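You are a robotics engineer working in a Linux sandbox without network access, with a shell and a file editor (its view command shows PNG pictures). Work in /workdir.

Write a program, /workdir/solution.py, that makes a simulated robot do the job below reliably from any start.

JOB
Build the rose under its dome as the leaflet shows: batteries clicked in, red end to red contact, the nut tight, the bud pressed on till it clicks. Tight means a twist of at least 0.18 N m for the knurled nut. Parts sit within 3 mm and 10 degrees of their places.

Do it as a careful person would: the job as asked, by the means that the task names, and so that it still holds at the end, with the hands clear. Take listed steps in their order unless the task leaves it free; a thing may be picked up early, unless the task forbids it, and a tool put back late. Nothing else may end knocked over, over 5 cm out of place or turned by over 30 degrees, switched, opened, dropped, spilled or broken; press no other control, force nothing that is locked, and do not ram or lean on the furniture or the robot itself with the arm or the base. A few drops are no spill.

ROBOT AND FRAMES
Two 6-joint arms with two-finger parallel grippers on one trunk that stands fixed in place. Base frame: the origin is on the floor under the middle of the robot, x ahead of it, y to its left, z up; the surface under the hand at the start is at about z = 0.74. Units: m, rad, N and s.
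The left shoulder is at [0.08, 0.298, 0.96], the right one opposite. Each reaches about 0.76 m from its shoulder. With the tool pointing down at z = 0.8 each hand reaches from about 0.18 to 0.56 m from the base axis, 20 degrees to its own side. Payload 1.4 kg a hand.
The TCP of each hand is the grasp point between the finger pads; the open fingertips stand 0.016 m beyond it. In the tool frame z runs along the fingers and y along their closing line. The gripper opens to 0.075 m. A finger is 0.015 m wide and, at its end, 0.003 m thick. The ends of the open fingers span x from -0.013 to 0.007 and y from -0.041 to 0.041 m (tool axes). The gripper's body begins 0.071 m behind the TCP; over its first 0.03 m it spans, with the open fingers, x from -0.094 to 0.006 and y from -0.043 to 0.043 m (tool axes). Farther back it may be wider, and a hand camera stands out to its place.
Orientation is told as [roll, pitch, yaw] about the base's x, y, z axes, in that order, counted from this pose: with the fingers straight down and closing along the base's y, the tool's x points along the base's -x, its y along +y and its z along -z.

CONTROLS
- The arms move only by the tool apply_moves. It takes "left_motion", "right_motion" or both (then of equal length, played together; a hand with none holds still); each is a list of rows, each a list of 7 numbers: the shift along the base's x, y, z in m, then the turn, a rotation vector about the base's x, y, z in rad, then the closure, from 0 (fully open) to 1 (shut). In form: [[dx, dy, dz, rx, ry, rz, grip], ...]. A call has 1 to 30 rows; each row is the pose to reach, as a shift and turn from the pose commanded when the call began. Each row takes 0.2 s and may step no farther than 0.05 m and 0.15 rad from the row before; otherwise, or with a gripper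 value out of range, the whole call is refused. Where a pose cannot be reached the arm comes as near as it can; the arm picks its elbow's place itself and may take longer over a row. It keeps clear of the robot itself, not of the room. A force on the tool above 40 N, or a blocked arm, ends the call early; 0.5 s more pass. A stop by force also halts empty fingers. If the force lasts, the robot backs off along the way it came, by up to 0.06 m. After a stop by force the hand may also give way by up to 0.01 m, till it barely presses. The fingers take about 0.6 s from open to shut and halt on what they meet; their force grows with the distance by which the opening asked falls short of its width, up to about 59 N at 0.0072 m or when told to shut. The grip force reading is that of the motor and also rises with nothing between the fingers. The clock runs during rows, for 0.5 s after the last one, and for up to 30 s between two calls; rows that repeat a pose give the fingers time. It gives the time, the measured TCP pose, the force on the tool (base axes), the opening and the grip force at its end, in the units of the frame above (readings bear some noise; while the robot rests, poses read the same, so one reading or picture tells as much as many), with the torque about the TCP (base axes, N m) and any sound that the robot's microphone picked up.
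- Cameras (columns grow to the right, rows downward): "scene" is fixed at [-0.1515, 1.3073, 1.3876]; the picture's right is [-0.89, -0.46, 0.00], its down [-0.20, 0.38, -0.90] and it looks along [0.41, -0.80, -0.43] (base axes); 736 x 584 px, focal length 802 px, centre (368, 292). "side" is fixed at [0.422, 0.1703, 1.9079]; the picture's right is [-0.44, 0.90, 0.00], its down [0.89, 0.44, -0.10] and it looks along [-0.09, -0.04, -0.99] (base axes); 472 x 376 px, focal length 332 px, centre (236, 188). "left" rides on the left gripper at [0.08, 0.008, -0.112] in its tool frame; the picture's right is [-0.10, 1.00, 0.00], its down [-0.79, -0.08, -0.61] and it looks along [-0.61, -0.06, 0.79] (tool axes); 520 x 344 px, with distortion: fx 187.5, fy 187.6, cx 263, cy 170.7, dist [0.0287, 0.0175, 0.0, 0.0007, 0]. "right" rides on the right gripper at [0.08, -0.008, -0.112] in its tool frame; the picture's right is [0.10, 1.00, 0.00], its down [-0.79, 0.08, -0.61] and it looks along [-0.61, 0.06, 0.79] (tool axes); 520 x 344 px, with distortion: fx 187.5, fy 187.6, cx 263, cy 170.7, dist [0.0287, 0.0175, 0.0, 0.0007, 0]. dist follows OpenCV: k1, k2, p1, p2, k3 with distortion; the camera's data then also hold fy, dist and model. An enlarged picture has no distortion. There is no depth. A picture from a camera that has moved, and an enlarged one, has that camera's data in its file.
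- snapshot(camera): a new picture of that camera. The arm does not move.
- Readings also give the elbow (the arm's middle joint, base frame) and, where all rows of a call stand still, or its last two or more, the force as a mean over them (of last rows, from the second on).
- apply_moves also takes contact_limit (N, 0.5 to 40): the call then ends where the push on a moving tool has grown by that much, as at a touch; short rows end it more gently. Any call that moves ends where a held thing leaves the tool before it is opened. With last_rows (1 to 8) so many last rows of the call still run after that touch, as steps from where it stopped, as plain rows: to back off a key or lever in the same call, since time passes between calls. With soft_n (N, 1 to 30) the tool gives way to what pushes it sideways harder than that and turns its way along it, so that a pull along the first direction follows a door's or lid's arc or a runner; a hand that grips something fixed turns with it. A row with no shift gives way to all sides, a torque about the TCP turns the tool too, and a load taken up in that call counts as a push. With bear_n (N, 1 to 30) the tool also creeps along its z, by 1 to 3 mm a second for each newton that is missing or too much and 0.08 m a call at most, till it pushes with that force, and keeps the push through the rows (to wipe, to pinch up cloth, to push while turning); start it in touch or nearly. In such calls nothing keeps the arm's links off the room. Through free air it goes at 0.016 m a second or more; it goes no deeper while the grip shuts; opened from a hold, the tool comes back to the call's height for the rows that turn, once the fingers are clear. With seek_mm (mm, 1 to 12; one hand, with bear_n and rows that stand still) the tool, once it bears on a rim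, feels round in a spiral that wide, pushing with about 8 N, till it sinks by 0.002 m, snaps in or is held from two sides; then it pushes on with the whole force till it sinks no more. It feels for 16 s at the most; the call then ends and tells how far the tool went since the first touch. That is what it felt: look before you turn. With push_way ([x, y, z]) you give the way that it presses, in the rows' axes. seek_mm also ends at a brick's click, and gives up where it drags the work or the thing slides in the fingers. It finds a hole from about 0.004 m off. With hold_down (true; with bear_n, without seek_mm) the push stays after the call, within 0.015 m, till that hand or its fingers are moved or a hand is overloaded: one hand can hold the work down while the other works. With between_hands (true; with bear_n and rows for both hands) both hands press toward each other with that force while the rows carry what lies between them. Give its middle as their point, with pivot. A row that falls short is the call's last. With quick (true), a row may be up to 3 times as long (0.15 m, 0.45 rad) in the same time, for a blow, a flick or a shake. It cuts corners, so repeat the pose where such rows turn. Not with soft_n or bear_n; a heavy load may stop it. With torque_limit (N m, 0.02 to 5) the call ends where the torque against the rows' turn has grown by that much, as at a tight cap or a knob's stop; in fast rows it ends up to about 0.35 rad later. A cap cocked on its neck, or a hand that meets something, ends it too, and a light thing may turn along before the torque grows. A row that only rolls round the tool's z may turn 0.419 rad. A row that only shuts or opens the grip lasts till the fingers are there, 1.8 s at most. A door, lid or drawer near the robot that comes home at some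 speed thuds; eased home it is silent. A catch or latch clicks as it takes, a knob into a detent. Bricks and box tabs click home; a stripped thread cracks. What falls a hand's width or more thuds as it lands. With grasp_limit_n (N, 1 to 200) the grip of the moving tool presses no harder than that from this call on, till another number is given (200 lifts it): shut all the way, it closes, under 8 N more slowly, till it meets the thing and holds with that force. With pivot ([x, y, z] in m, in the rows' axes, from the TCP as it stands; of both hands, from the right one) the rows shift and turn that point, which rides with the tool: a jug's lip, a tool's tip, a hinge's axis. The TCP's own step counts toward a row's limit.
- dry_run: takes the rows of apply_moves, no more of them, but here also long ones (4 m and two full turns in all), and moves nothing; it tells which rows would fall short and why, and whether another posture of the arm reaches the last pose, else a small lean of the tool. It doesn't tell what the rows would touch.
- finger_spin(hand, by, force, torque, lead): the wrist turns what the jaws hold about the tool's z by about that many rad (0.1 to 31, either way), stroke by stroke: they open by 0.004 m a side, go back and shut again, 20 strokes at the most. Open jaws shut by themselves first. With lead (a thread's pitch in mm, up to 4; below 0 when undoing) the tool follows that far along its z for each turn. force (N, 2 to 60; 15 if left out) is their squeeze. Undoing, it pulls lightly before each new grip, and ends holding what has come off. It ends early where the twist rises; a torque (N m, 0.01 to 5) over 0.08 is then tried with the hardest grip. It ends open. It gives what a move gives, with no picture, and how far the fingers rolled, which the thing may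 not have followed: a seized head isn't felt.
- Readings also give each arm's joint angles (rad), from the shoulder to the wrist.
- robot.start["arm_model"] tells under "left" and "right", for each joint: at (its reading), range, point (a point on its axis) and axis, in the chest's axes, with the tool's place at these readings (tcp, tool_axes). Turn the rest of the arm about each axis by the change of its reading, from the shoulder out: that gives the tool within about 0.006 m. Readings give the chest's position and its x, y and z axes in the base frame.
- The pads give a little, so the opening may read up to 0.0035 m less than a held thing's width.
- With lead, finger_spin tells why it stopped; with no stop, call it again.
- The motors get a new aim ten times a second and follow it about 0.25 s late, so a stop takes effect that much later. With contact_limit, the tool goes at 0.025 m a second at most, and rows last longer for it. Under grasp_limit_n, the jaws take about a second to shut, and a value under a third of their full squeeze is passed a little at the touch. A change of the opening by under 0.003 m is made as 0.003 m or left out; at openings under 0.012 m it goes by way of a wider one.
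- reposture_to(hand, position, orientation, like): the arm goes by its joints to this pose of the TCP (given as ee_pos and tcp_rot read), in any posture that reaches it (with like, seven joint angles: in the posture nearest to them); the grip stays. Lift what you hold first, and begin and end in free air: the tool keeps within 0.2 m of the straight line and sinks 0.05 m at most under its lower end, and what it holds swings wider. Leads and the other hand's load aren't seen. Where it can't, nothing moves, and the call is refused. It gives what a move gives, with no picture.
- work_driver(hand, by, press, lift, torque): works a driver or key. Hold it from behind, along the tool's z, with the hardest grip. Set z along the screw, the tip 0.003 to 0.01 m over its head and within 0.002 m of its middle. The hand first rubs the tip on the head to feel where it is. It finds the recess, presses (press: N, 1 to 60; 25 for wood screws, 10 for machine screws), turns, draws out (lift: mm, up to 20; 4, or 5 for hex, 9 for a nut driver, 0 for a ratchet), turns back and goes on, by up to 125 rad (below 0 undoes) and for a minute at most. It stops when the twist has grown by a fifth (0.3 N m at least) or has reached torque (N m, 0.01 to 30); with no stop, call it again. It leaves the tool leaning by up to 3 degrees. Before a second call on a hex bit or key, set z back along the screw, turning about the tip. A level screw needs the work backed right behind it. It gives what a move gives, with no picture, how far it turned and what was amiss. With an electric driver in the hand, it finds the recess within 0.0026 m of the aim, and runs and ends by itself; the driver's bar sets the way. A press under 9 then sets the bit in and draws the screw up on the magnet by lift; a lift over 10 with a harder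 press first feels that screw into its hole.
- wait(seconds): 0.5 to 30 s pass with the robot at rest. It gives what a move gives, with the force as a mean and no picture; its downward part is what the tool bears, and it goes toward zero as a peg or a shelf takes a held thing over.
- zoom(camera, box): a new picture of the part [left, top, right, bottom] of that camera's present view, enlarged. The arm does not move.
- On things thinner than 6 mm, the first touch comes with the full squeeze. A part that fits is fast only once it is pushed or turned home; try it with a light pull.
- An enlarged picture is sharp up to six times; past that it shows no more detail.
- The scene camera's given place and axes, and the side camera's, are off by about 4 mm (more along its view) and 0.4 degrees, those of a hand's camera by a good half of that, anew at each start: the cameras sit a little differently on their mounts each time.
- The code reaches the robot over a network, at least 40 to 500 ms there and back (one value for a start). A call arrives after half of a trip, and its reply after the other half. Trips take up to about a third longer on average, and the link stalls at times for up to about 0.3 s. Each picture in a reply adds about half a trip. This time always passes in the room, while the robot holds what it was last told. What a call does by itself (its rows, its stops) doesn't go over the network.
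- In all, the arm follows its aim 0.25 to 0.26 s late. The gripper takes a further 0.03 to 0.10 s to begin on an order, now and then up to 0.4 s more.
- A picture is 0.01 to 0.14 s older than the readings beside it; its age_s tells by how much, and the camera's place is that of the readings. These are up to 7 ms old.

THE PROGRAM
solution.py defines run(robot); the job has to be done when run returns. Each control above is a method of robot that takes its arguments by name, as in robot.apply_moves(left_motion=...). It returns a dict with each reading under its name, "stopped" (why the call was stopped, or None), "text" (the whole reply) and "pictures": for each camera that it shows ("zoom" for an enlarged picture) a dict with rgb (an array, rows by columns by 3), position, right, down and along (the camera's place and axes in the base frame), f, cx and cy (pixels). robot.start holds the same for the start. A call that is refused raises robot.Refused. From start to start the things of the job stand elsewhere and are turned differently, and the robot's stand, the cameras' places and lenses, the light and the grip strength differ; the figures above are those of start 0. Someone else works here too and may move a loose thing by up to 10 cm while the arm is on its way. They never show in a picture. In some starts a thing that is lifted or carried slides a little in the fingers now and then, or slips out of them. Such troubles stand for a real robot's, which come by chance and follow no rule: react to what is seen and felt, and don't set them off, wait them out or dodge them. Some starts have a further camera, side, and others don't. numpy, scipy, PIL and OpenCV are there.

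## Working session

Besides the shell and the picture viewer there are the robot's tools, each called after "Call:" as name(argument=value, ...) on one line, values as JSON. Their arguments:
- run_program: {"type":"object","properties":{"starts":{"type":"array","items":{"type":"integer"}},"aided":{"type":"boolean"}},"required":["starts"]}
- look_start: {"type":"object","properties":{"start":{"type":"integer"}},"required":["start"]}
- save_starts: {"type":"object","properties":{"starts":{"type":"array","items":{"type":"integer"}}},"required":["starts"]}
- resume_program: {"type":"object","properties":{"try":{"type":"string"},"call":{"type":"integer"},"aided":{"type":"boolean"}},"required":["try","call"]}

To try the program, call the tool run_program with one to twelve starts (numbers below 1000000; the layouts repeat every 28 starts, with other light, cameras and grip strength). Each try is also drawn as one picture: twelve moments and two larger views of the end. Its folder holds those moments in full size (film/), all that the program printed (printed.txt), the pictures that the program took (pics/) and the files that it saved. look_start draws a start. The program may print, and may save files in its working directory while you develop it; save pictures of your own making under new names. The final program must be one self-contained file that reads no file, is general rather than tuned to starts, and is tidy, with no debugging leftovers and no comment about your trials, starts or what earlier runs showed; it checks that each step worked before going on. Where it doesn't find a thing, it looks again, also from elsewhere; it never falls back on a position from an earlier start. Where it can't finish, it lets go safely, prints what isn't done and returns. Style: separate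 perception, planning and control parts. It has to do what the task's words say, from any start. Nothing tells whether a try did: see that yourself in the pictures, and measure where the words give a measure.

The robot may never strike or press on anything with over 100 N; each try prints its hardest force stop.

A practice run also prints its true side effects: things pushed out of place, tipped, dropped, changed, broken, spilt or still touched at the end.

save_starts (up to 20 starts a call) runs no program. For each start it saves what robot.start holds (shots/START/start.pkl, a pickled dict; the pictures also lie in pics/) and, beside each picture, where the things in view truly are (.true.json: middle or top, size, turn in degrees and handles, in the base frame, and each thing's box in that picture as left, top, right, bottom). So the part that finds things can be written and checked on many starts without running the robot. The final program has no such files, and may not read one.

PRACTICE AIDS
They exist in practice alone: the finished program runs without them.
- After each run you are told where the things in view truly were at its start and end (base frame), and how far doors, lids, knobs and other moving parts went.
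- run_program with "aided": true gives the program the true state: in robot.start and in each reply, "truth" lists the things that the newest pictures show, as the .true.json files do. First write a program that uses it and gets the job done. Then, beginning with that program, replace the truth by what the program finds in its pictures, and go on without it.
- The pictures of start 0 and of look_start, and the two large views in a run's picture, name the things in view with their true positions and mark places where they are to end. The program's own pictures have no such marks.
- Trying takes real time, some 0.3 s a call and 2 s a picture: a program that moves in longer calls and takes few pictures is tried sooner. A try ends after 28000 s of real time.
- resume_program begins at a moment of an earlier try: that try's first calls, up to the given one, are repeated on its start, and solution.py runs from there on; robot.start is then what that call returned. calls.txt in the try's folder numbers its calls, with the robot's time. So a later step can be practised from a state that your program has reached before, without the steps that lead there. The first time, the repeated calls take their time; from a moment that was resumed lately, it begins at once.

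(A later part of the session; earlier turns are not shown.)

```bash
cd /workdir && cat src/collision.py src/geometry.py && sed -n 1,179p src/fitting.py
```

```text
from functools import lru_cache
import numpy as np
from scipy.spatial import cKDTree
from geometry import *
from kinematics import *
from shapes import *
from robotshape import *

# ----------------------------------------------------------------------------
# PLANNING: clearances and paths. Moving bodies are points with a pad round each.
# ----------------------------------------------------------------------------
FAR = 0.04
OTHER_BENCH = Mesh(block((150, 790, 740), (900, 1100, 830), UNKNOWN))


def padded(mesh, gap, pad):
    points = mesh.scatter(gap)[0]
    return np.column_stack([points, np.full(len(points), pad)])


def moved(transform, balls):
    points = apply(transform, balls[:, :3])
    return np.concatenate([points, np.broadcast_to(balls[:, 3:], (*points.shape[:-1], 1))], -1)


@lru_cache(256)
def hand_balls(width, fine=True):
    """The gripper at this opening; fine shows the fingertips closely."""
    fingers = padded(fingers_shape(0.004), 7 * MM, 3.5 * MM)
    if fine:
        tips = padded(fingers_shape(0.004), 1.8 * MM, 0.3 * MM)
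        fingers = np.vstack([fingers[fingers[:, 2] < -12 * MM], tips[tips[:, 2] > -12 * MM]])
    fingers[:, 1] += np.sign(fingers[:, 1]) * (width - 0.004) / 2
    return np.vstack([fingers, padded(PALM, 14 * MM, 8 * MM)])


LINK_BALLS = [padded(link, 30 * MM, 18 * MM) for link in ARM_LINKS]


def arm_balls(model, joints, width, load=None, fine=True, first=1):
    """The links from the first one on, the gripper and its load, for one posture or a stack of them."""
    poses = link_poses(model, joints)
    hand = hand_balls(round(width, 3), fine)
    groups = [*LINK_BALLS, hand if load is None else np.vstack([hand, load])]
    return np.concatenate([moved(poses[..., index, :, :], groups[index]) for index in range(first, 5)], -2)


def load_balls(kind, in_hand):
    gap = max(5 * MM, kind.mesh.radius / 8)
    return moved(in_hand, padded(kind.mesh, gap, gap / 2))


def surface(mesh, transform):
    return apply(transform, mesh.scatter(np.clip(np.sqrt(mesh.areas.sum()) / 100, 1.6 * MM, 12 * MM))[0])


class Obstacles:
    """Points to keep clear of, over the table."""

    def __init__(self, clouds):
        self.tree = cKDTree(np.vstack(clouds), balanced_tree=False, compact_nodes=False)

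    @classmethod
    def of(cls, shapes, *clouds):
        return cls([surface(*shape) for shape in [*shapes, (STAND, np.eye(4)), (OTHER_BENCH, np.eye(4))]] + list(clouds))

    def room(self, balls, within=FAR):
        """The least clearance of each set of balls, if it is less than within."""
        distances = self.tree.query(balls[..., :3], distance_upper_bound=within + balls[..., 3].max())[0]
        return np.minimum((distances - balls[..., 3]).min(-1), within)


def table_room(balls):
    return (balls[..., 2] - balls[..., 3] * 0.6).min(-1) - TABLE_HEIGHT


def own_room(model, joints, balls):
    """Clearance between these balls of the hand and its own upper arm and shoulder."""
    poses = link_poses(model, joints)
    local = apply(inverse(poses[..., 1, :, :]), balls[..., :3])
    local[..., 2] -= np.clip(local[..., 2], -0.05, UPPER_ARM)
    return (np.linalg.norm(local, axis=-1) - balls[..., 3]).min(-1) - 0.06


class Router:
    """Finds ways for one arm between postures, in true joint angles."""

    MARGIN = 0.018
    WEIGHTS = np.array([0.6, 0.6, 0.5, 0.25, 0.2, 0.12])

    def __init__(self, model, obstacles, width, load=None):
        self.model, self.obstacles, self.width, self.load = model, obstacles, width, load
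        self.random = np.random.default_rng(0)
        self.ends, self.wanted = [], self.MARGIN

    def room(self, joints):
        balls = arm_balls(self.model, joints, self.width, self.load, fine=False)
        hand = balls[..., sum(map(len, LINK_BALLS[1:])):, :]
        return np.min([self.obstacles.room(balls, self.MARGIN), table_room(balls), own_room(self.model, joints, hand)], 0)

    def clear(self, start, goal):
        """Whether the straight way keeps the margin; near the route's ends, as much of it as they have."""
        postures = np.linspace(start, goal, int(abs(goal - start) @ self.WEIGHTS / 0.025) + 2)
        gains = [room - 2 * MM + 0.2 * np.maximum(abs(postures - end) @ self.WEIGHTS - 0.05, 0) for end, room in self.ends]
        needed = np.minimum(np.min(gains, 0), self.wanted - MM)
        order = np.argsort(np.arange(len(postures)) % 4, kind="stable")
        return all((self.room(postures[part]) >= needed[part]).all()
                   for part in np.array_split(order, 1 + len(order) // 12))

    def raised(self, joints, height):
        """A posture with the tool about so much higher, drawn in if it has to be."""
        tool = self.model.forward(joints)
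        inward = unit((self.model.chain.foot - tool[:3, 3]) * (1, 1, 0))
        postures = self.model.solve(np.array([shifted(tool, height * (UP + inward * share)) for share in (0, 0.3, 0.7, 1.2)]))
        return list(postures[self.model.slack(postures) > 0.02][:1])

    def shortened(self, path):
        short = [0]
        while short[-1] < len(path) - 1:
            short.append(next(index for index in range(len(path) - 1, short[-1], -1)
                              if index == short[-1] + 1 or self.clear(path[short[-1]], path[index])))
        return [path[index] for index in short]

    def explore(self, start, goal):
        """Two random trees grown toward each other."""
        trees = [[[start]], [[goal]]]
        for attempt in range(500):
            aim = self.random.uniform(np.minimum(start, goal) - 0.7, np.maximum(start, goal) + 0.7)
            if self.model.slack(aim) < 0.05:
                continue
            near, far = (min(tree, key=lambda way: abs(way[-1] - aim) @ self.WEIGHTS)
                         for tree in (trees[attempt % 2], trees[1 - attempt % 2]))
            step = near[-1] + (aim - near[-1]) * min(1, self.random.uniform(0.05, 0.4) / (abs(aim - near[-1]) @ self.WEIGHTS))
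            if self.clear(near[-1], step):
                trees[attempt % 2].append(near + [step])
                if self.clear(step, far[-1]):
                    path = near + [step] + far[::-1]
                    return path[::-1] if attempt % 2 else path
        return None

    def route(self, start, goal):
        """The postures to pass after the start, or None."""
        self.ends = [(end, self.room(end)) for end in (start, goal)]
        for self.wanted in (self.MARGIN, self.MARGIN / 2):
            for height in (0, 0.04, 0.09, 0.16, 0.24):
                path = [start, *(self.raised(start, height) + self.raised(goal, height) if height else []), goal]
                if all(self.clear(a, b) for a, b in zip(path, path[1:])):
                    return self.shortened(path)[1:]
            path = self.explore(start, goal)
            if path:
                return self.shortened(path)[1:]
        return None
import numpy as np
from scipy.spatial.transform import Rotation

# ----------------------------------------------------------------------------
# Geometry: poses are 4x4 matrices, lengths are metres, angles radians.
# ----------------------------------------------------------------------------
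MM = 1e-3
DEG = np.pi / 180
X_AXIS, Y_AXIS, UP = np.eye(3)


def unit(v):
    v = np.asarray(v, float)
    return v / np.maximum(np.linalg.norm(v, axis=-1, keepdims=True), 1e-12)


def skew(v):
    return np.array([[0, -v[2], v[1]], [v[2], 0, -v[0]], [-v[1], v[0], 0.0]])


def rotation(vector):
    """Rotation matrix of a rotation vector."""
    angle = np.linalg.norm(vector)
    if angle < 1e-12:
        return np.eye(3)
    k = skew(np.asarray(vector) / angle)
    return np.eye(3) + np.sin(angle) * k + (1 - np.cos(angle)) * k @ k


def rotation_vector(matrix):
    return Rotation.from_matrix(matrix).as_rotvec()


def pose(position=(0, 0, 0), matrix=None):
    result = np.eye(4)
    result[:3, 3] = position
    if matrix is not None:
        result[:3, :3] = matrix
    return result


def turn(axis, angle):
    return pose(matrix=rotation(np.asarray(axis, float) * angle))


def inverse(transform):
    return np.linalg.inv(transform)


def apply(transform, points):
    """Points as placed by a pose, or by each of a stack of poses."""
    if transform.ndim == 2:
        return np.asarray(points) @ transform[:3, :3].T + transform[:3, 3]
    return points @ np.swapaxes(transform[..., :3, :3], -1, -2) + transform[..., None, :3, 3]


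def shifted(transform, offset):
    """The pose moved by an offset given in its parent frame."""
    result = transform.copy()
    result[..., :3, 3] += offset
    return result


def nudged(transform, twist):
    """The pose shifted by twist[:3] and turned about its own origin by twist[3:]."""
    return pose(transform[:3, 3] + twist[:3], rotation(twist[3:]) @ transform[:3, :3])


def difference(goal, start):
    """The twist for which nudged(start, twist) is goal."""
    return np.r_[goal[:3, 3] - start[:3, 3], rotation_vector(goal[:3, :3] @ start[:3, :3].T)]


def wrap(angle, period=2 * np.pi):
    return (angle + period / 2) % period - period / 2


def frame(z, y):
    """Rotation matrix with this z axis and its y axis as near to y as may be."""
    z = unit(z)
    x = unit(np.cross(y, z))
    return np.column_stack([x, np.cross(z, x), z])


def adjoint(transform):
    """Matrix that takes a twist in the pose's own axes to its parent frame."""
    result = np.kron(np.eye(2), transform[:3, :3])
    result[:3, 3:] = skew(transform[:3, 3]) @ transform[:3, :3]
    return result


def spread(shift, angle):
    """Covariance of a pose from its doubt along and about each axis."""
    return np.diag(np.r_[np.ones(3) * shift, np.ones(3) * angle] ** 2)


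def between(start, goal, count):
    """So many poses on the straight way from start to goal, both included."""
    twist = difference(goal, start)
    return np.array([nudged(start, twist * share) for share in np.linspace(0, 1, count)])


def turn_angles(first, second):
    """The angles between poses."""
    trace = (first[..., :3, :3] * second[..., :3, :3]).sum((-1, -2))
    return np.arccos(np.clip((trace - 1) / 2, -1, 1))
import cv2
import numpy as np
from geometry import *
from meshes import *
from colours import *
from views import *

# ----------------------------------------------------------------------------
# Fitting the poses of meshes to the edges in pictures.
# ----------------------------------------------------------------------------
# A silhouette may show about this much wider or narrower all round than the mesh is.
SWELLING = 0.15 * MM


def first_hits(placed, rays):
    """Inverse depth and colour of what these rays meet; placed holds (mesh, pose in the camera's frame)."""
    low, high = rays[:, :2].min(0), rays[:, :2].max(0)
    corners, colours = [np.zeros((0, 3, 3))], [np.zeros(0, int)]
    for mesh, transform in placed:
        points = apply(transform, mesh.points)
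        flat = points[:, :2] / np.maximum(points[:, 2:], 1e-4)
        beyond = np.packbits(np.hstack([flat < low, flat > high, points[:, 2:] < 0.01]), axis=1)[:, 0]
        shown = np.bitwise_and.reduce(beyond[mesh.faces], 1) == 0
        shown &= (mesh.normals @ inverse(transform)[:3, 3] > mesh.offsets + 1e-7) & (mesh.areas > 2e-8)
        corners.append(points[mesh.faces[shown]])
        colours.append(mesh.colours[shown])
    corners, colours = np.concatenate(corners), np.concatenate(colours)
    if not len(corners):
        return np.zeros(len(rays)), np.full(len(rays), UNKNOWN)
    sides = np.cross(corners[:, [1, 2, 0]], corners[:, [2, 0, 1]])
    sides /= (sides[:, 0] * corners[:, 0]).sum(1)[:, None, None]
    rays = rays.astype(np.float32)
    within = np.minimum.reduce([rays @ sides[:, i].T.astype(np.float32) for i in range(3)]) >= 0
    nearness = (rays @ sides.sum(1).T.astype(np.float32)) * within
    best = nearness.argmax(1)
    nearest = nearness[np.arange(len(rays)), best]
    return nearest, np.where(nearest > 0, colours[best], UNKNOWN)


class Outline:
    """Points on the edges that a mesh shows in a view, and the picture's edges found across them."""

    STEPS = np.arange(-15, 16)

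    def __init__(self, view, mesh, links, others=(), most=260):
        self.view, self.mesh, self.links = view, mesh, links
        placed = self.placement()
        edges, faces, silhouette = mesh.outline(inverse(placed)[:3, 3])
        ends = apply(placed, mesh.points)[edges]
        flat = view.pixels(ends)
        lengths = np.linalg.norm(flat[:, 1] - flat[:, 0], axis=1) * (ends[..., 2].min(1) > 0.02)
        lengths = np.minimum(lengths, view.size[0]) * (flat.max(1) > 0).all(1) * (flat.min(1) < view.size).all(1)
        total = np.cumsum(np.r_[0, lengths])
        marks = np.arange(0.5, total[-1], max(3, total[-1] / (2 * most)))
        which = np.searchsorted(total, marks) - 1
        share = ((marks - total[which]) / lengths[which])[:, None]
        way = unit(flat[which, 1] - flat[which, 0])
        normals = np.stack([-way[:, 1], way[:, 0]], 1)
        local = ends[which, 0] * (1 - share) + ends[which, 1] * share
        pixels = view.pixels(local)
        kept = np.flatnonzero(view.inside(pixels, 3))
        beyond = np.zeros(0, int)
        if len(kept):
            rays = local[kept] / local[kept, 2:]
            rays[:, :2] += normals[kept] * 0.1 / view.focal
            back = inverse(view.pose)
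            nearness, beyond = first_hits([(mesh, placed)] + [(other, back @ at) for other, at in others], rays)
            seen = nearness * (local[kept, 2] - 0.5 * MM) < 1
            kept, beyond = kept[seen], beyond[seen]
        which = which[kept]
        self.edges, self.share = edges[which], share[kept]
        self.points, self.pixels, self.normals = apply(inverse(placed), local[kept]), pixels[kept], normals[kept]
        self.colours, self.beyond, self.silhouette = mesh.colours[faces[which]], beyond, silhouette[which]
        self.scale = view.focal / np.median(local[kept, 2]) if len(kept) else 1.0
        self.matched = np.zeros(len(kept))

    def placement(self):
        return inverse(self.view.pose) @ chained(self.links)

    def search(self, reach):
        """Looks for edges within this reach, in metres, of each point."""
        self.step = max(1.0, reach * self.scale / 11)
        spots = self.pixels[:, None] + self.normals[:, None] * (self.STEPS * self.step)[:, None]
        colours = self.view.sample(spots, self.step)
        slope = np.zeros(colours.shape[:2], np.float32)
        slope[:, 1:-1] = np.linalg.norm(colours[:, 2:] - colours[:, :-2], axis=2)
        before, here, after = slope[:, 2:-4], slope[:, 3:-3], slope[:, 4:-2]
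        peak = (here > before) & (here >= after) & self.view.inside(spots[:, 3:-3], 1)
        self.offsets = (self.STEPS[3:-3] + peak * (after - before) / (4 * here - 2 * before - 2 * after + 1e-6)) * self.step
        shares = self.view.palette(colours)
        own = shares[np.arange(len(shares)), :, self.colours]
        inner, outer = np.maximum(own[:, :-6], own[:, 1:-5]), np.minimum(own[:, 6:], own[:, 5:-1])
        alike = (self.beyond == self.colours)[:, None]
        fitting = np.where(alike, 0.5 * inner * outer + 0.05, (0.1 + 0.9 * inner) * (1 - 0.85 * outer))
        fitting[self.colours == GLASS] = 0.5
        self.strengths = peak * here ** 2 / (here ** 2 + 14 ** 2) * fitting

    def measure(self, width):
        """Misses in pixels, their weights, and their slopes by the points in the camera's frame."""
        local = apply(self.placement(), self.points)
        moved = ((self.view.pixels(local) - self.pixels) * self.normals).sum(1)
        width = max(width * self.scale, 0.8 * self.step)
        gaps = self.offsets - moved[:, None]
        chances = self.strengths * np.exp(-0.5 * (gaps / width) ** 2)
        total = chances.sum(1)
        self.matched = total / (total + 0.08)
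        noise = max(0.5 * width, 0.6, 0.15 * MM * self.scale) * max(1.0, np.sqrt(self.matched.sum() / 25))
        slopes = np.column_stack([self.normals, -(self.normals * local[:, :2]).sum(1) / local[:, 2]])
        return ((chances * gaps).sum(1) / (total + 1e-9), self.matched / noise ** 2,
                slopes * self.view.focal / local[:, 2:])

    def rows(self, width):
        """Misses, weights, and their slopes by the twist of each link that bears on them."""
        misses, weights, slopes = self.measure(width)
        slopes = slopes @ self.placement()[:3, :3]
        by_body = np.hstack([slopes, np.cross(self.points, slopes)])
        back, columns = inverse(chained(self.links)), {}
        for sign, links in ((1, self.links), (-1, self.view.links)):
            for index, link in enumerate(links):
                if link.covariance is not None:
                    columns[link] = columns.get(link, 0) + sign * by_body @ adjoint(back @ chained(links[:index + 1]))
        return misses, weights, columns


class Fit:
    """Moves the links of bodies and cameras until the bodies' outlines lie on the pictures' edges."""

    def __init__(self, sightings, scenery=lambda view: ()):
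        self.sightings, self.scenery = sightings, scenery
        self.links = list({link: None for view, _, links in sightings for link in (*view.links, *links)
                           if link.covariance is not None})
        self.blocks = {link: slice(6 * index, 6 * index + 6) for index, link in enumerate(self.links)}
        self.outlines = []

    def trace(self, reach):
        self.outlines = []
        for view, mesh, links in self.sightings:
            others = [(other, chained(chain)) for seen_in, other, chain in self.sightings
                      if seen_in is view and (other is not mesh or chain is not links)]
            outline = Outline(view, mesh, links, others + list(self.scenery(view)))
            if len(outline.points) >= 4:
                outline.search(reach)
                self.outlines.append(outline)

    def normal_equations(self, width):
        size = 6 * len(self.links)
        information, pull = np.zeros((size, size)), np.zeros(size)
        for link, block in self.blocks.items():
            information[block, block] = np.linalg.inv(link.covariance + 1e-12 * np.eye(6))
            pull[block] = -information[block, block] @ difference(inverse(link.expected) @ link.pose, np.eye(4))
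        for outline in self.outlines:
            misses, weights, columns = outline.rows(width)
            slopes = np.hstack(list(columns.values()))
            where = np.r_[tuple(self.blocks[link] for link in columns)]
            swelling = weights * outline.silhouette
            shared = slopes.T @ swelling / (swelling.sum() + (SWELLING * outline.scale) ** -2)
            information[np.ix_(where, where)] += (slopes.T * weights) @ slopes - np.outer(shared, slopes.T @ swelling)
            pull[where] += slopes.T @ (weights * misses) - shared * (swelling @ misses)
        return information, pull

    def solve(self, reaches):
        """Searches within each of these reaches in turn."""
        for reach in reaches:
            self.trace(reach)
            for width in np.array([0.6, 0.45, 0.33, 0.25]) * reach:
                information, pull = self.normal_equations(width)
                step = np.linalg.solve(information, pull)
                for link, block in self.blocks.items():
                    link.pose = link.pose @ nudged(np.eye(4), step[block])
        self.covariance = np.linalg.inv(information)
        for link, block in self.blocks.items():
            link.posterior = self.covariance[block, block]
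        return self

    def agreement(self, link):
        """Share of the silhouette points of a link's body that lie on an edge, and their number."""
        matched = np.concatenate([[]] + [outline.matched[outline.beyond != outline.colours]
                                         for outline in self.outlines if outline.links[-1] is link])
        return (matched.mean() if len(matched) else 0.0), len(matched)
```

```bash
cd /workdir && cat src/spotting.py src/armmodel.py dev/harness.py dev/fake.py dev/ed.py dev/looks.py; ls runs | tail -20; ls runs/016_start2 runs/018_start2 | head -80
```

```text
from functools import lru_cache
import cv2
import numpy as np
from geometry import *
from meshes import *
from shapes import *
from views import *
from fitting import *

# ----------------------------------------------------------------------------
# Finding a part without knowing its pose: colour votes, then silhouettes, then edges.
# ----------------------------------------------------------------------------
TURNS = 20


def votes(views, points):
    """For each point, the share of the views that see each colour there."""
    flat = points.reshape(-1, 3)
    totals, weights = np.zeros((len(flat), TABLE + 1), np.float32), np.zeros(len(flat), np.float32)
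    for view in views:
        local = apply(inverse(view.pose), flat)
        pixels = view.pixels(local)
        seen = np.flatnonzero(view.inside(pixels) & (local[:, 2] > 0.05))
        columns, rows = np.round(pixels[seen]).astype(int).T
        sharpness = np.minimum(view.focal * MM / np.linalg.norm(local[seen], axis=1), 1)
        weight = sharpness ** 2 * ~view.hidden[rows, columns]
        totals[seen] += view.palette(view.pyramid[0][rows, columns]) * weight[:, None]
        weights[seen] += weight
    return (totals / (weights[:, None] + 0.3)).reshape(*points.shape[:-1], -1)


class Chart:
    """Colour votes over a stretch of the bench; rows run along x and columns along y."""

    CELL = 4 * MM

    def __init__(self, views, low, high):
        self.views, self.low, self.levels = views, np.array(low), {}
        self.grid = np.stack(np.meshgrid(*[np.arange(a, b, self.CELL) for a, b in zip(low, high)], [0], indexing="ij"),
                             -1)[:, :, 0]

    def shares(self, colours, heights):
        """The best vote for these colours at any of these heights, in millimetres, over the table."""
        for height in set(heights) - set(self.levels):
            self.levels[height] = votes(self.views, self.grid + (TABLE_HEIGHT + height * MM) * UP)
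        return np.max([self.levels[height][..., colours].sum(-1) for height in heights], 0)

    def under(self, points, margin=0):
        """Which cells lie within the hull of these points, seen from above."""
        hull = cv2.convexHull(np.round((points[:, :2] - self.low)[:, ::-1] / self.CELL * 16).astype(np.int32))
        mask = cv2.fillConvexPoly(np.zeros(self.grid.shape[:2], np.uint8), hull, 1, shift=4)
        return cv2.dilate(mask, np.ones((2 * int(round(margin / self.CELL)) + 1,) * 2, np.uint8)) > 0

    def peak(self, shares):
        cell = np.unravel_index(shares.argmax(), shares.shape)
        return self.grid[cell] + TABLE_HEIGHT * UP, shares[cell]

    def footprint(self, kind, shares, yaws):
        """The upright pose at which this kind's footprint best fits these votes, and how well."""
        size = int(kind.mesh.radius / self.CELL) + 6
        frame_chart = Chart([], [-size * self.CELL] * 2, [(size + 0.5) * self.CELL] * 2)
        found = []
        for yaw in yaws:
            points = apply(turn(UP, yaw), kind.mesh.points)
            inside = frame_chart.under(points)
            ring = frame_chart.under(points, 12 * MM) & ~inside
            kernel = np.float32(inside / inside.sum() - ring / ring.sum())
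            spot, score = self.peak(cv2.filter2D(shares, -1, kernel, borderType=cv2.BORDER_CONSTANT))
            found.append((pose(spot) @ turn(UP, yaw), score))
        return max(found, key=lambda entry: entry[1])


def meets(view, points, scenery, depth=15 * MM):
    """Which points have some of the scenery this far or more before them, and the colour met on each line of sight."""
    back = inverse(view.pose)
    local = apply(back, points)
    nearness, colours = first_hits([(mesh, back @ placed) for mesh, placed in scenery], local / local[:, 2:])
    return nearness * (local[:, 2] - depth) > 1, colours


def best_views(views, spot, radius, count, scenery=()):
    """Sharp, clear views of a spot from differing sides."""
    marks = spot + radius * np.array([X_AXIS, -X_AXIS, Y_AXIS, -Y_AXIS, UP / 2, UP * 0]) * 0.7
    ways = np.array([view.pose[:3, 3] - spot for view in views])
    worth = np.zeros(len(views))
    for index, view in enumerate(views):
        clear = view.shows(marks)
        if clear.any():
            clear &= ~meets(view, marks, scenery)[0]
            worth[index] = min(view.focal * MM / np.linalg.norm(ways[index]), 2) * clear.mean() ** 3
    ways = unit(ways)
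    worth *= np.clip(ways[:, 2] * 2, 0.3, 1)
    chosen = []
    while len(chosen) < count and worth.max() > 0.05:
        chosen.append(worth.argmax())
        worth *= 1 - np.exp((ways @ ways[chosen[-1]] - 1) / 0.1)
    return [views[index] for index in chosen]


@lru_cache
def attitudes(kind):
    """The kind's mesh in every way that it may lie, with its middle at the origin."""
    if kind.symmetry == 1:
        tilts = [(np.arccos(1 - (2 * k + 1) / 90) / DEG, 137.5 * k) for k in range(90)]
    else:
        tilts = [(pitch, 0) for pitch in range(0, 181, 15)]
    matrices = [rest[:3, :3] for rest in kind.rests] + [(at(pitch=pitch) @ at(yaw=spin))[:3, :3] for pitch, spin in tilts]
    return np.array([at(yaw=yaw) @ pose(matrix=matrix) @ pose(-kind.mesh.middle)
                     for matrix in matrices for yaw in np.arange(TURNS) * 360 / TURNS])


class Patch:
    """What a view shows round a spot, seen square on, with known things left out."""

    def __init__(self, view, spot, cell, half, colours, scenery):
        eye = view.pose[:3, 3]
        self.spot, self.cell, self.half, self.distance = spot, cell, half, np.linalg.norm(spot - eye)
        self.axes = frame(spot - eye, view.pose[:3, 1])
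        side = 2 * half + 1
        steps = np.linspace(-half - 0.25, half + 0.25, 2 * side) * cell
        grid = spot + steps[:, None, None] * self.axes[:, 0] + steps[None, :, None] * self.axes[:, 1]
        chances = view.palette(view.sample(view.project(grid), cell / 2 * view.focal / self.distance))[..., colours]
        self.chances = chances.reshape(side, 2, side, 2, -1).mean((1, 3))
        blocked, met = meets(view, grid[::4, ::4].reshape(-1, 3), scenery)
        blocked = (blocked | np.isin(met, colours)).reshape(half + 1, half + 1).repeat(2, 0).repeat(2, 1)
        self.open = view.shows(grid[::2, ::2]) & ~blocked[:side, :side]

    def cells(self, offsets):
        """The cells, from the middle one, of points at these offsets from the spot."""
        local = offsets @ self.axes.astype(np.float32)
        return np.rint(local[..., :2] / (self.cell * (1 + local[..., 2:] / self.distance))).astype(np.int32)

    def gains(self, clouds, channels, shifts, size):
        """How much colour each cloud of points explains at each shift, less what it claims wrongly."""
        side, count = 2 * size + 1, self.chances.shape[2]
        cells = np.clip(self.cells(clouds) + size, 0, side - 1)
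        masks = np.zeros((len(clouds), count, side, side), np.float32)
        masks[np.arange(len(clouds))[:, None], channels, cells[..., 0], cells[..., 1]] = 1
        corners, which = np.unique(np.clip(self.cells(shifts) + self.half - size, 0, 2 * (self.half - size)),
                                   axis=0, return_inverse=True)
        evidence = np.float32((self.chances - 0.3) * self.open[..., None])
        windows = np.lib.stride_tricks.sliding_window_view(evidence, (side, side), (0, 1))[corners[:, 0], corners[:, 1]]
        return (masks.reshape(len(clouds), -1) @ windows.reshape(len(corners), -1).T)[:, which.ravel()]


def surroundings(scenery, spot, radius):
    """Points on the scenery's surface near a spot."""
    points = np.vstack([np.zeros((0, 3))] + [apply(placed, mesh.scatter(4 * MM)[0]) for mesh, placed in scenery])
    return points[np.linalg.norm(points - spot, axis=1) < radius]


def hovering(kind, transform, scenery):
    """How far a part at this pose would hang in the air or sink into the table."""
    points = apply(transform, kind.mesh.scatter(4 * MM)[0])
    ground = surroundings(scenery, points.mean(0), kind.mesh.radius + 0.02)
    gap = np.linalg.norm(points[:, None] - ground, axis=2).min(initial=1) - 1.5 * MM
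    lowest = points[:, 2].min() - TABLE_HEIGHT
    return max(min(lowest, gap), -lowest)


def grounded(kind, transform):
    """The pose raised out of the table if it sinks in."""
    return shifted(transform, UP * max(0, TABLE_HEIGHT - apply(transform, kind.mesh.points)[:, 2].min()))


def likely_poses(kind, spot, views, scenery):
    """The differing poses near this spot on the table whose silhouettes suit the views, the best first."""
    mesh, lying = kind.mesh, attitudes(kind)
    cell = max(1.4 * MM, mesh.radius / 16)
    points, faces = mesh.scatter(cell * 0.9)
    colours, channels = np.unique(mesh.colours[faces], return_inverse=True)
    clouds = apply(lying, points).astype(np.float32)
    heights = -clouds[..., 2].min(1)
    centre = np.r_[spot[:2], TABLE_HEIGHT + heights.mean()]
    sideways = np.arange(-21, 22, 3) * MM
    levels = np.arange(heights.min() - MM, heights.max() + 19 * MM, 3 * MM)
    shifts = np.stack(np.meshgrid(sideways, sideways, levels - heights.mean()), -1).reshape(-1, 3)
    size = int(mesh.radius / cell) + 1
    half = size + int(np.linalg.norm(shifts, axis=1).max() / cell)
    gains = sum(Patch(view, centre, cell, half, colours, scenery).gains(clouds, channels, shifts, size) for view in views)
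    lift = shifts[:, 2] + heights.mean() - heights[:, None]
    ground = surroundings(scenery, centre, 0.05)
    near = np.linalg.norm((centre + shifts)[:, None, :2] - ground[:, :2], axis=2) < 0.4 * mesh.radius
    props = (near * (ground[:, 2] - TABLE_HEIGHT)).max(1, initial=0)
    gains[(lift < -3 * MM) | (lift > props + 3 * MM)] = -np.inf
    gains[:len(kind.rests) * TURNS] *= 1.08
    best, places = gains.max(1), centre + shifts[gains.argmax(1)]
    floor = max(0.7 * best.max(), 0)
    while best.max() > floor:
        index = best.argmax()
        yield shifted(lying[index], places[index])
        apart = turn_angles(lying, lying[index]) if kind.symmetry == 1 else np.arccos(
            np.clip(lying[:, :3, 2] @ lying[index, :3, 2], -1, 1))
        best[apart < 25 * DEG] = -np.inf


def free_link(kind, transform, shift, angle):
    """A link for a loose part that turns about the part's middle; a round part gets no spin."""
    about = adjoint(pose(kind.mesh.middle))
    return Link(transform, about @ spread(shift, [angle, angle, angle if kind.symmetry else 1e-4]) @ about.T)


def fit_part(kind, transform, views, scenery, reaches=(4 * MM, 2.5 * MM, 1.5 * MM)):
    """The pose that fits the pictures' edges, and the share of the outline that does."""
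    link = free_link(kind, transform, 6 * MM, 15 * DEG)
    links = [link]
    fit = Fit([(view, kind.mesh, links) for view in views], lambda view: scenery + view.robot).solve(reaches)
    return link.pose, fit.agreement(link)[0]


def spun_to_marks(kind, transform, views):
    """The pose turned about its axis so that its marks of other colours lie where the views show them."""
    points, faces = kind.mesh.scatter(2 * MM)
    colours = kind.mesh.colours[faces]
    marked = (colours != kind.colour) & (kind.mesh.normals[faces, 2] > -0.5)
    poses = np.array([transform @ turn(UP, spin) for spin in np.arange(0, 2 * np.pi / kind.symmetry, 3 * DEG)])
    shares = votes(views, apply(poses, points[marked]))
    return poses[sum(shares[:, colours[marked] == colour, colour].mean(1) for colour in set(colours[marked])).argmax()]
import numpy as np
from geometry import *
from kinematics import *

# ----------------------------------------------------------------------------
# Where an arm truly is, given what its motors read.
# ----------------------------------------------------------------------------
JOINT_STIFFNESS = np.array([80.0, 80.0, 80.0, 10.0, 10.0, 10.0])
LINK_MASSES = np.array([1.47, 0.98, 0.47, 0.40, 0.70])
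JOINT_SCATTER = np.array([1.1, 0.6, 0.6, 0.6, 0.8, 0.8]) * 1e-3


def camera_mount(side):
    axes = np.array([[-0.0973 * side, 0.9953, 0.0], [-0.7873, -0.077 * side, -0.6117]])
    return pose([0.0796, 0.0079 * side, -0.1115], frame(np.cross(*axes), axes[1]))


class ArmModel:
    """An arm with its errors: camera seat, joint zeros, flex, play and the seat of its foot."""

    SEAT, ZERO, FLEX, PLAY, LAG, FOOT = (slice(6 * i, 6 * i + 6) for i in range(6))
    USUAL = np.r_[np.zeros(12), [0, 0.8, 1.0, 5.0, 8.0, 0], [0, 0, 0, 1.5, 1.5, 0],
                  [-300, -60, -50, -50, -100, -130], np.zeros(6)] * 1e-3
    DOUBT = np.r_[[2.5, 2.5, 4, 4, 4, 4], [20, 20, 20, 35, 30, 30], [0.01, 0.4, 0.6, 2, 4, 0.01],
                  [0.01, 0.01, 0.01, 1.5, 1.5, 0.01], [100, 40, 30, 30, 60, 60], [15, 15, 15, 15, 15, 0.01]] * 1e-3

    def __init__(self, hand):
        self.hand = hand
        self.chain = CHAINS[hand]
        self.mount = camera_mount(self.chain.side)
        self.values, self.expected, self.doubt = self.USUAL.copy(), self.USUAL.copy(), np.diag(self.DOUBT ** 2)

    @property
    def foot(self):
        shift = self.values[self.FOOT]
        return pose(self.chain.foot + shift[:3], rotation(shift[3:])) @ pose(-self.chain.foot)

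    @property
    def camera_in_tool(self):
        seat = self.values[self.SEAT]
        return self.mount @ pose(seat[:3], rotation(seat[3:]))

    def weight_torques(self, joints):
        points, axes, tool = self.chain.links(joints)
        centres = np.vstack([(points[1:5] + points[2:6]) / 2, apply(tool, [-0.044, 0, -0.09])])
        arms = centres[None] - points[:, None]
        carried = np.arange(6)[:, None] <= np.arange(1, 6)[None]
        moments = np.cross(arms, -9.81 * UP) * (LINK_MASSES * carried)[..., None]
        return (moments.sum(1) * axes).sum(1)

    def terms(self, joints, lag):
        """Matrix that turns the zero, flex, play and lag values into joint errors."""
        torque = self.weight_torques(joints)
        lag = np.clip(lag, [-0.007, -0.06, -0.06, -0.06, -0.02, -0.02], [0.007, 0.06, 0.06, 0.06, 0.02, 0.02])
        return np.hstack([np.eye(6), np.diag(torque), np.diag(np.tanh(torque / 0.03)), np.diag(lag)])

    def joint_errors(self, joints, lag):
        return self.terms(joints, lag) @ self.values[self.ZERO.start:self.LAG.stop]

    def tool(self, joints, lag):
        """True tool pose at these readings; lag is the command less the reading."""
        return self.foot @ self.chain.forward(joints + self.joint_errors(joints, lag))

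    def solve(self, tools):
        """The true joint angles for these tool poses."""
        return self.chain.solve(inverse(self.foot) @ tools)

    def forward(self, joints):
        return self.foot @ self.chain.forward(joints)

    def slack(self, joints):
        """How far both the true angles and their readings stand from the joints' ends."""
        return np.minimum(self.chain.slack(joints), self.chain.slack(joints - self.values[self.ZERO]))

    def camera(self, joints, lag):
        """True camera pose, and how it changes with the model's values and with the joints."""
        terms = self.terms(joints, lag)
        true = joints + terms @ self.values[self.ZERO.start:self.LAG.stop]
        placed = self.chain.forward(true) @ self.camera_in_tool
        by_joints = self.chain.jacobian(true, placed[:3, 3])
        by_foot = np.eye(6)
        by_foot[:3, 3:] = -skew(placed[:3, 3] - self.chain.foot)
        by_seat = np.kron(np.eye(2), placed[:3, :3])
        return self.foot @ placed, np.hstack([by_seat, by_joints @ terms, by_foot]), by_joints
"""dev: record and replay"""
import sys; sys.path.insert(0,'/workdir/src')
import pickle,time,os,glob,cv2,traceback
import numpy as np
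np.set_printoptions(precision=4,suppress=True,linewidth=200)
import copyreg,shapes,colours
copyreg.pickle(shapes.Kind,lambda k:k.name.upper().replace(' ','_'))
copyreg.pickle(colours.Palette,lambda p:(colours.Palette,(p.tint,)))
def strip(r): return {k:({c:{a:b for a,b in p.items() if a!='rgb'} for c,p in v.items()} if k=='pictures' else v) for k,v in r.items()}
class Recorder:
    def __init__(s,robot,first=0):
        s.r=robot; s.start=robot.start; s.Refused=robot.Refused; s.n=first; s.f=open('replies.pkl','wb'); pickle.dump((first,'start',{},strip(robot.start)),s.f)
    def __getattr__(s,name):
        if name.startswith('__'): raise AttributeError(name)
        def call(**kw):
            try: r=getattr(s.r,name)(**kw)
            except s.Refused as e:
                s.n+=1; pickle.dump((s.n,name,kw,{'refused':str(e)}),s.f); s.f.flush(); raise
            s.n+=1; pickle.dump((s.n,name,kw,strip(r)),s.f); s.f.flush(); return r
        return call
def records(run):
    out=[]
    with open(f'{run}/replies.pkl','rb') as f:
        while True:
            try: out.append(pickle.load(f))
            except EOFError: return out
def path_of(run): return run if run.startswith('/') else sorted(glob.glob(f'/workdir/runs/{run}*'))[-1]
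def picture_files(run,log):
    calls=[n for n,name,kw,r in log[1:] if r.get('pictures')]
    files=sorted((f for f in glob.glob(run+'/pics/*.png') if not os.path.basename(f).startswith('000_')),key=lambda f:int(os.path.basename(f).split('_')[0]))
    if len(files)!=len(calls): print('pictures',len(files),'calls',len(calls))
    return dict(zip(calls[::-1],files[::-1]))
class End(BaseException): pass
class Replay:
    class Refused(Exception): pass
    def __init__(s,run,after=None):
        s.run=path_of(run); s.log=records(s.run); s.files=picture_files(s.run,s.log); s.i=0 if after is None else after-s.log[0][0]; s.n=s.log[s.i][0]; s.start=s.full(s.log[s.i]); s.base=s.log[0][0]
    def full(s,rec):
        n,name,kw,r=rec
        for c,p in (r.get('pictures') or {}).items():
            f=s.files.get(n,f'{s.run}/pics/000_{c}.png')
            if os.path.exists(f): r={**r,'pictures':{**r['pictures'],c:{**p,'rgb':cv2.imread(f)[:,:,::-1].copy()}}}
        return r
    def __getattr__(s,name):
        if name.startswith('__'): raise AttributeError(name)
        def call(**kw):
            s.i+=1
            if s.i>=len(s.log): raise End('end of record')
            rec=s.log[s.i]; s.n=rec[0]
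            if rec[1]!=name or rec[2].get('camera')!=kw.get('camera'): raise End(f'call {rec[0]}: recorded {rec[1]} {rec[2].get("camera")}, asked {name} {kw.get("camera")}')
            if 'refused' in rec[3]: raise s.Refused(rec[3]['refused'])
            return s.full(rec)
        return call
"""dev: a kinematic stand-in for the robot, to find slips of the pen"""
from devjob import *
import devjob
class Fake:
    class Refused(Exception): pass
    def __init__(s,H):
        s.H=H; s.n=0; s.t=0.; s.cmd={h:a.command.copy() for h,a in H.arms.items()}; s.w={h:a.width for h,a in H.arms.items()}; s.pics=0; s.start=None
    def reply(s,**k):
        s.n+=1; r={'t':s.t,'text':'','stopped':None,**k}
        for h in HANDS:
            T=s.cmd[h]; q=CHAINS[h].solve(T); assert np.isfinite(q).all(),'unreachable'
            r.update({h+'_ee_pos':T[:3,3].tolist(),h+'_tcp_rot':Rotation.from_matrix(T[:3,:3]@TOOL_DOWN).as_euler('xyz').tolist(),h+'_joint angles':np.insert(q,2,0).tolist(),h+'_width':s.w[h],h+'_grip_force':0,h+'_force':[0,0,0],h+'_torque':[0,0,0]})
        return r
    def apply_moves(s,**kw):
        for h in HANDS:
            rows=kw.get(h+'_motion')
            if rows:
                R=np.array(rows); assert len(R)<=30 and np.isfinite(R).all(); P=np.array([nudged(s.cmd[h],r[:6]) for r in np.vstack([np.zeros(7),R])])
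                k=3 if kw.get('quick') else 1
                assert np.linalg.norm(np.diff(P[:,:3,3],axis=0),axis=1).max()<=.05*k,'step'
                if turn_angles(P[1:],P[:-1]).max()>.15*k: print('turn',turn_angles(P[1:],P[:-1]).max())
                s.cmd[h]=P[-1]; s.w[h]=(1-R[-1,6])*.075 if R[-1,6]<1 else (s.w[h] if s.H.load(h) else getattr(s,'want',0)); n=len(R)
        s.t+=.2*n+.7; return s.reply()
    def reposture_to(s,**kw): return s.reply()
    def picture(s,camera):
        s.pics+=1; s.t+=.4; return {**s.P[camera],'rgb':np.full_like(s.P[camera]['rgb'],120)}
    def snapshot(s,camera): return s.reply(pictures={camera:s.picture(camera)})
    def zoom(s,camera,box): return s.reply(pictures={'zoom':s.picture(camera)})
def fake(run):
    os.makedirs('/workdir/tmp/fake/looks',exist_ok=True); os.chdir('/workdir/tmp/fake'); f=f'/workdir/tmp/lay/H{run}.pkl'
    if not os.path.exists(f):
        R=Replay(run); H=begin(R); H.rig.robot=None; pickle.dump((H,R.start['pictures']),open(f,'wb'))
    H,P=pickle.load(open(f,'rb')); F=Fake(H); F.P=P; H.rig.robot=F; STATE['rig']=H.rig; open('notes.txt','w')
    Look.agreement=lambda s,t:.9; devjob.show=lambda *a:None
    import control; control.FRICTION*=1e-3; control.FRICTION_BY_LOAD*=0; control.SAG*=0; control.SAG_BY_LOAD*=0; control.JOINT_STIFFNESS*=100
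    Insertion.snap=lambda s:True
    take=Hands.take
    def take2(s,hand,thing,grasp): s.rig.robot.want=grasp.width; return take(s,hand,thing,grasp)
    Hands.take=take2
    return H
def sub(f,*pairs):
    f='/workdir/'+f; s=open(f).read()
    for a,b in zip(pairs[::2],pairs[1::2]):
        assert s.count(a)>=1,(f,a)
        s=s.replace(a,b)
    open(f,'w').write(s)
def cut(f,a,b,new=''):
    """replace from a up to (not including) b"""
    f='/workdir/'+f; s=open(f).read(); i=s.index(a); j=s.index(b,i+1) if b else len(s); open(f,'w').write(s[:i]+new+s[j:])
"""looks.py RUN first last [cols]"""
from draw import *
r=path_of(sys.argv[1]); a,b=int(sys.argv[2]),int(sys.argv[3]); F=[f for f in sorted(glob.glob(r+'/looks/*.jpg')) if a<=int(os.path.basename(f)[:4])<=b]
print(len(F)); cv2.imwrite('/workdir/tmp/a.jpg',montage(F[:24],int(sys.argv[4]) if len(sys.argv)>4 else 4,None),[1,85])
011_start0
011_start1
012_start11
012_start14
012_start15
012_start3
012_start7
012_start8
013_start2
013_start8
014_start2
014_start8
015_start10
015_start12
015_start8
015_start9
016_start2
016_start8
017_start2
018_start2
runs/016_start2:
calls.txt
ck_0103_start.pkl
ck_0119_battery_hover.pkl
ck_0127_battery.pkl
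ck_0139_battery_hover.pkl
ck_0147_battery.pkl
ck_0159_cover_hover.pkl
ck_0166_cover.pkl
ck_0179_nut_hover.pkl
ck_0186_nut_on.pkl
ck_0195_nut_first.pkl
ck_0205_nut_stroke.pkl
film
film.png
looks
notes.txt
pics
printed.txt
replies.pkl
solution.py

runs/018_start2:
calls.txt
ck_0220_nut_stroke.pkl
ck_0233_nut_stroke.pkl
ck_0246_nut_stroke.pkl
ck_0259_nut_stroke.pkl
ck_0272_nut_stroke.pkl
ck_0275_nut_down.pkl
film
film.png
looks
notes.txt
pics
printed.txt
replies.pkl
solution.py
```

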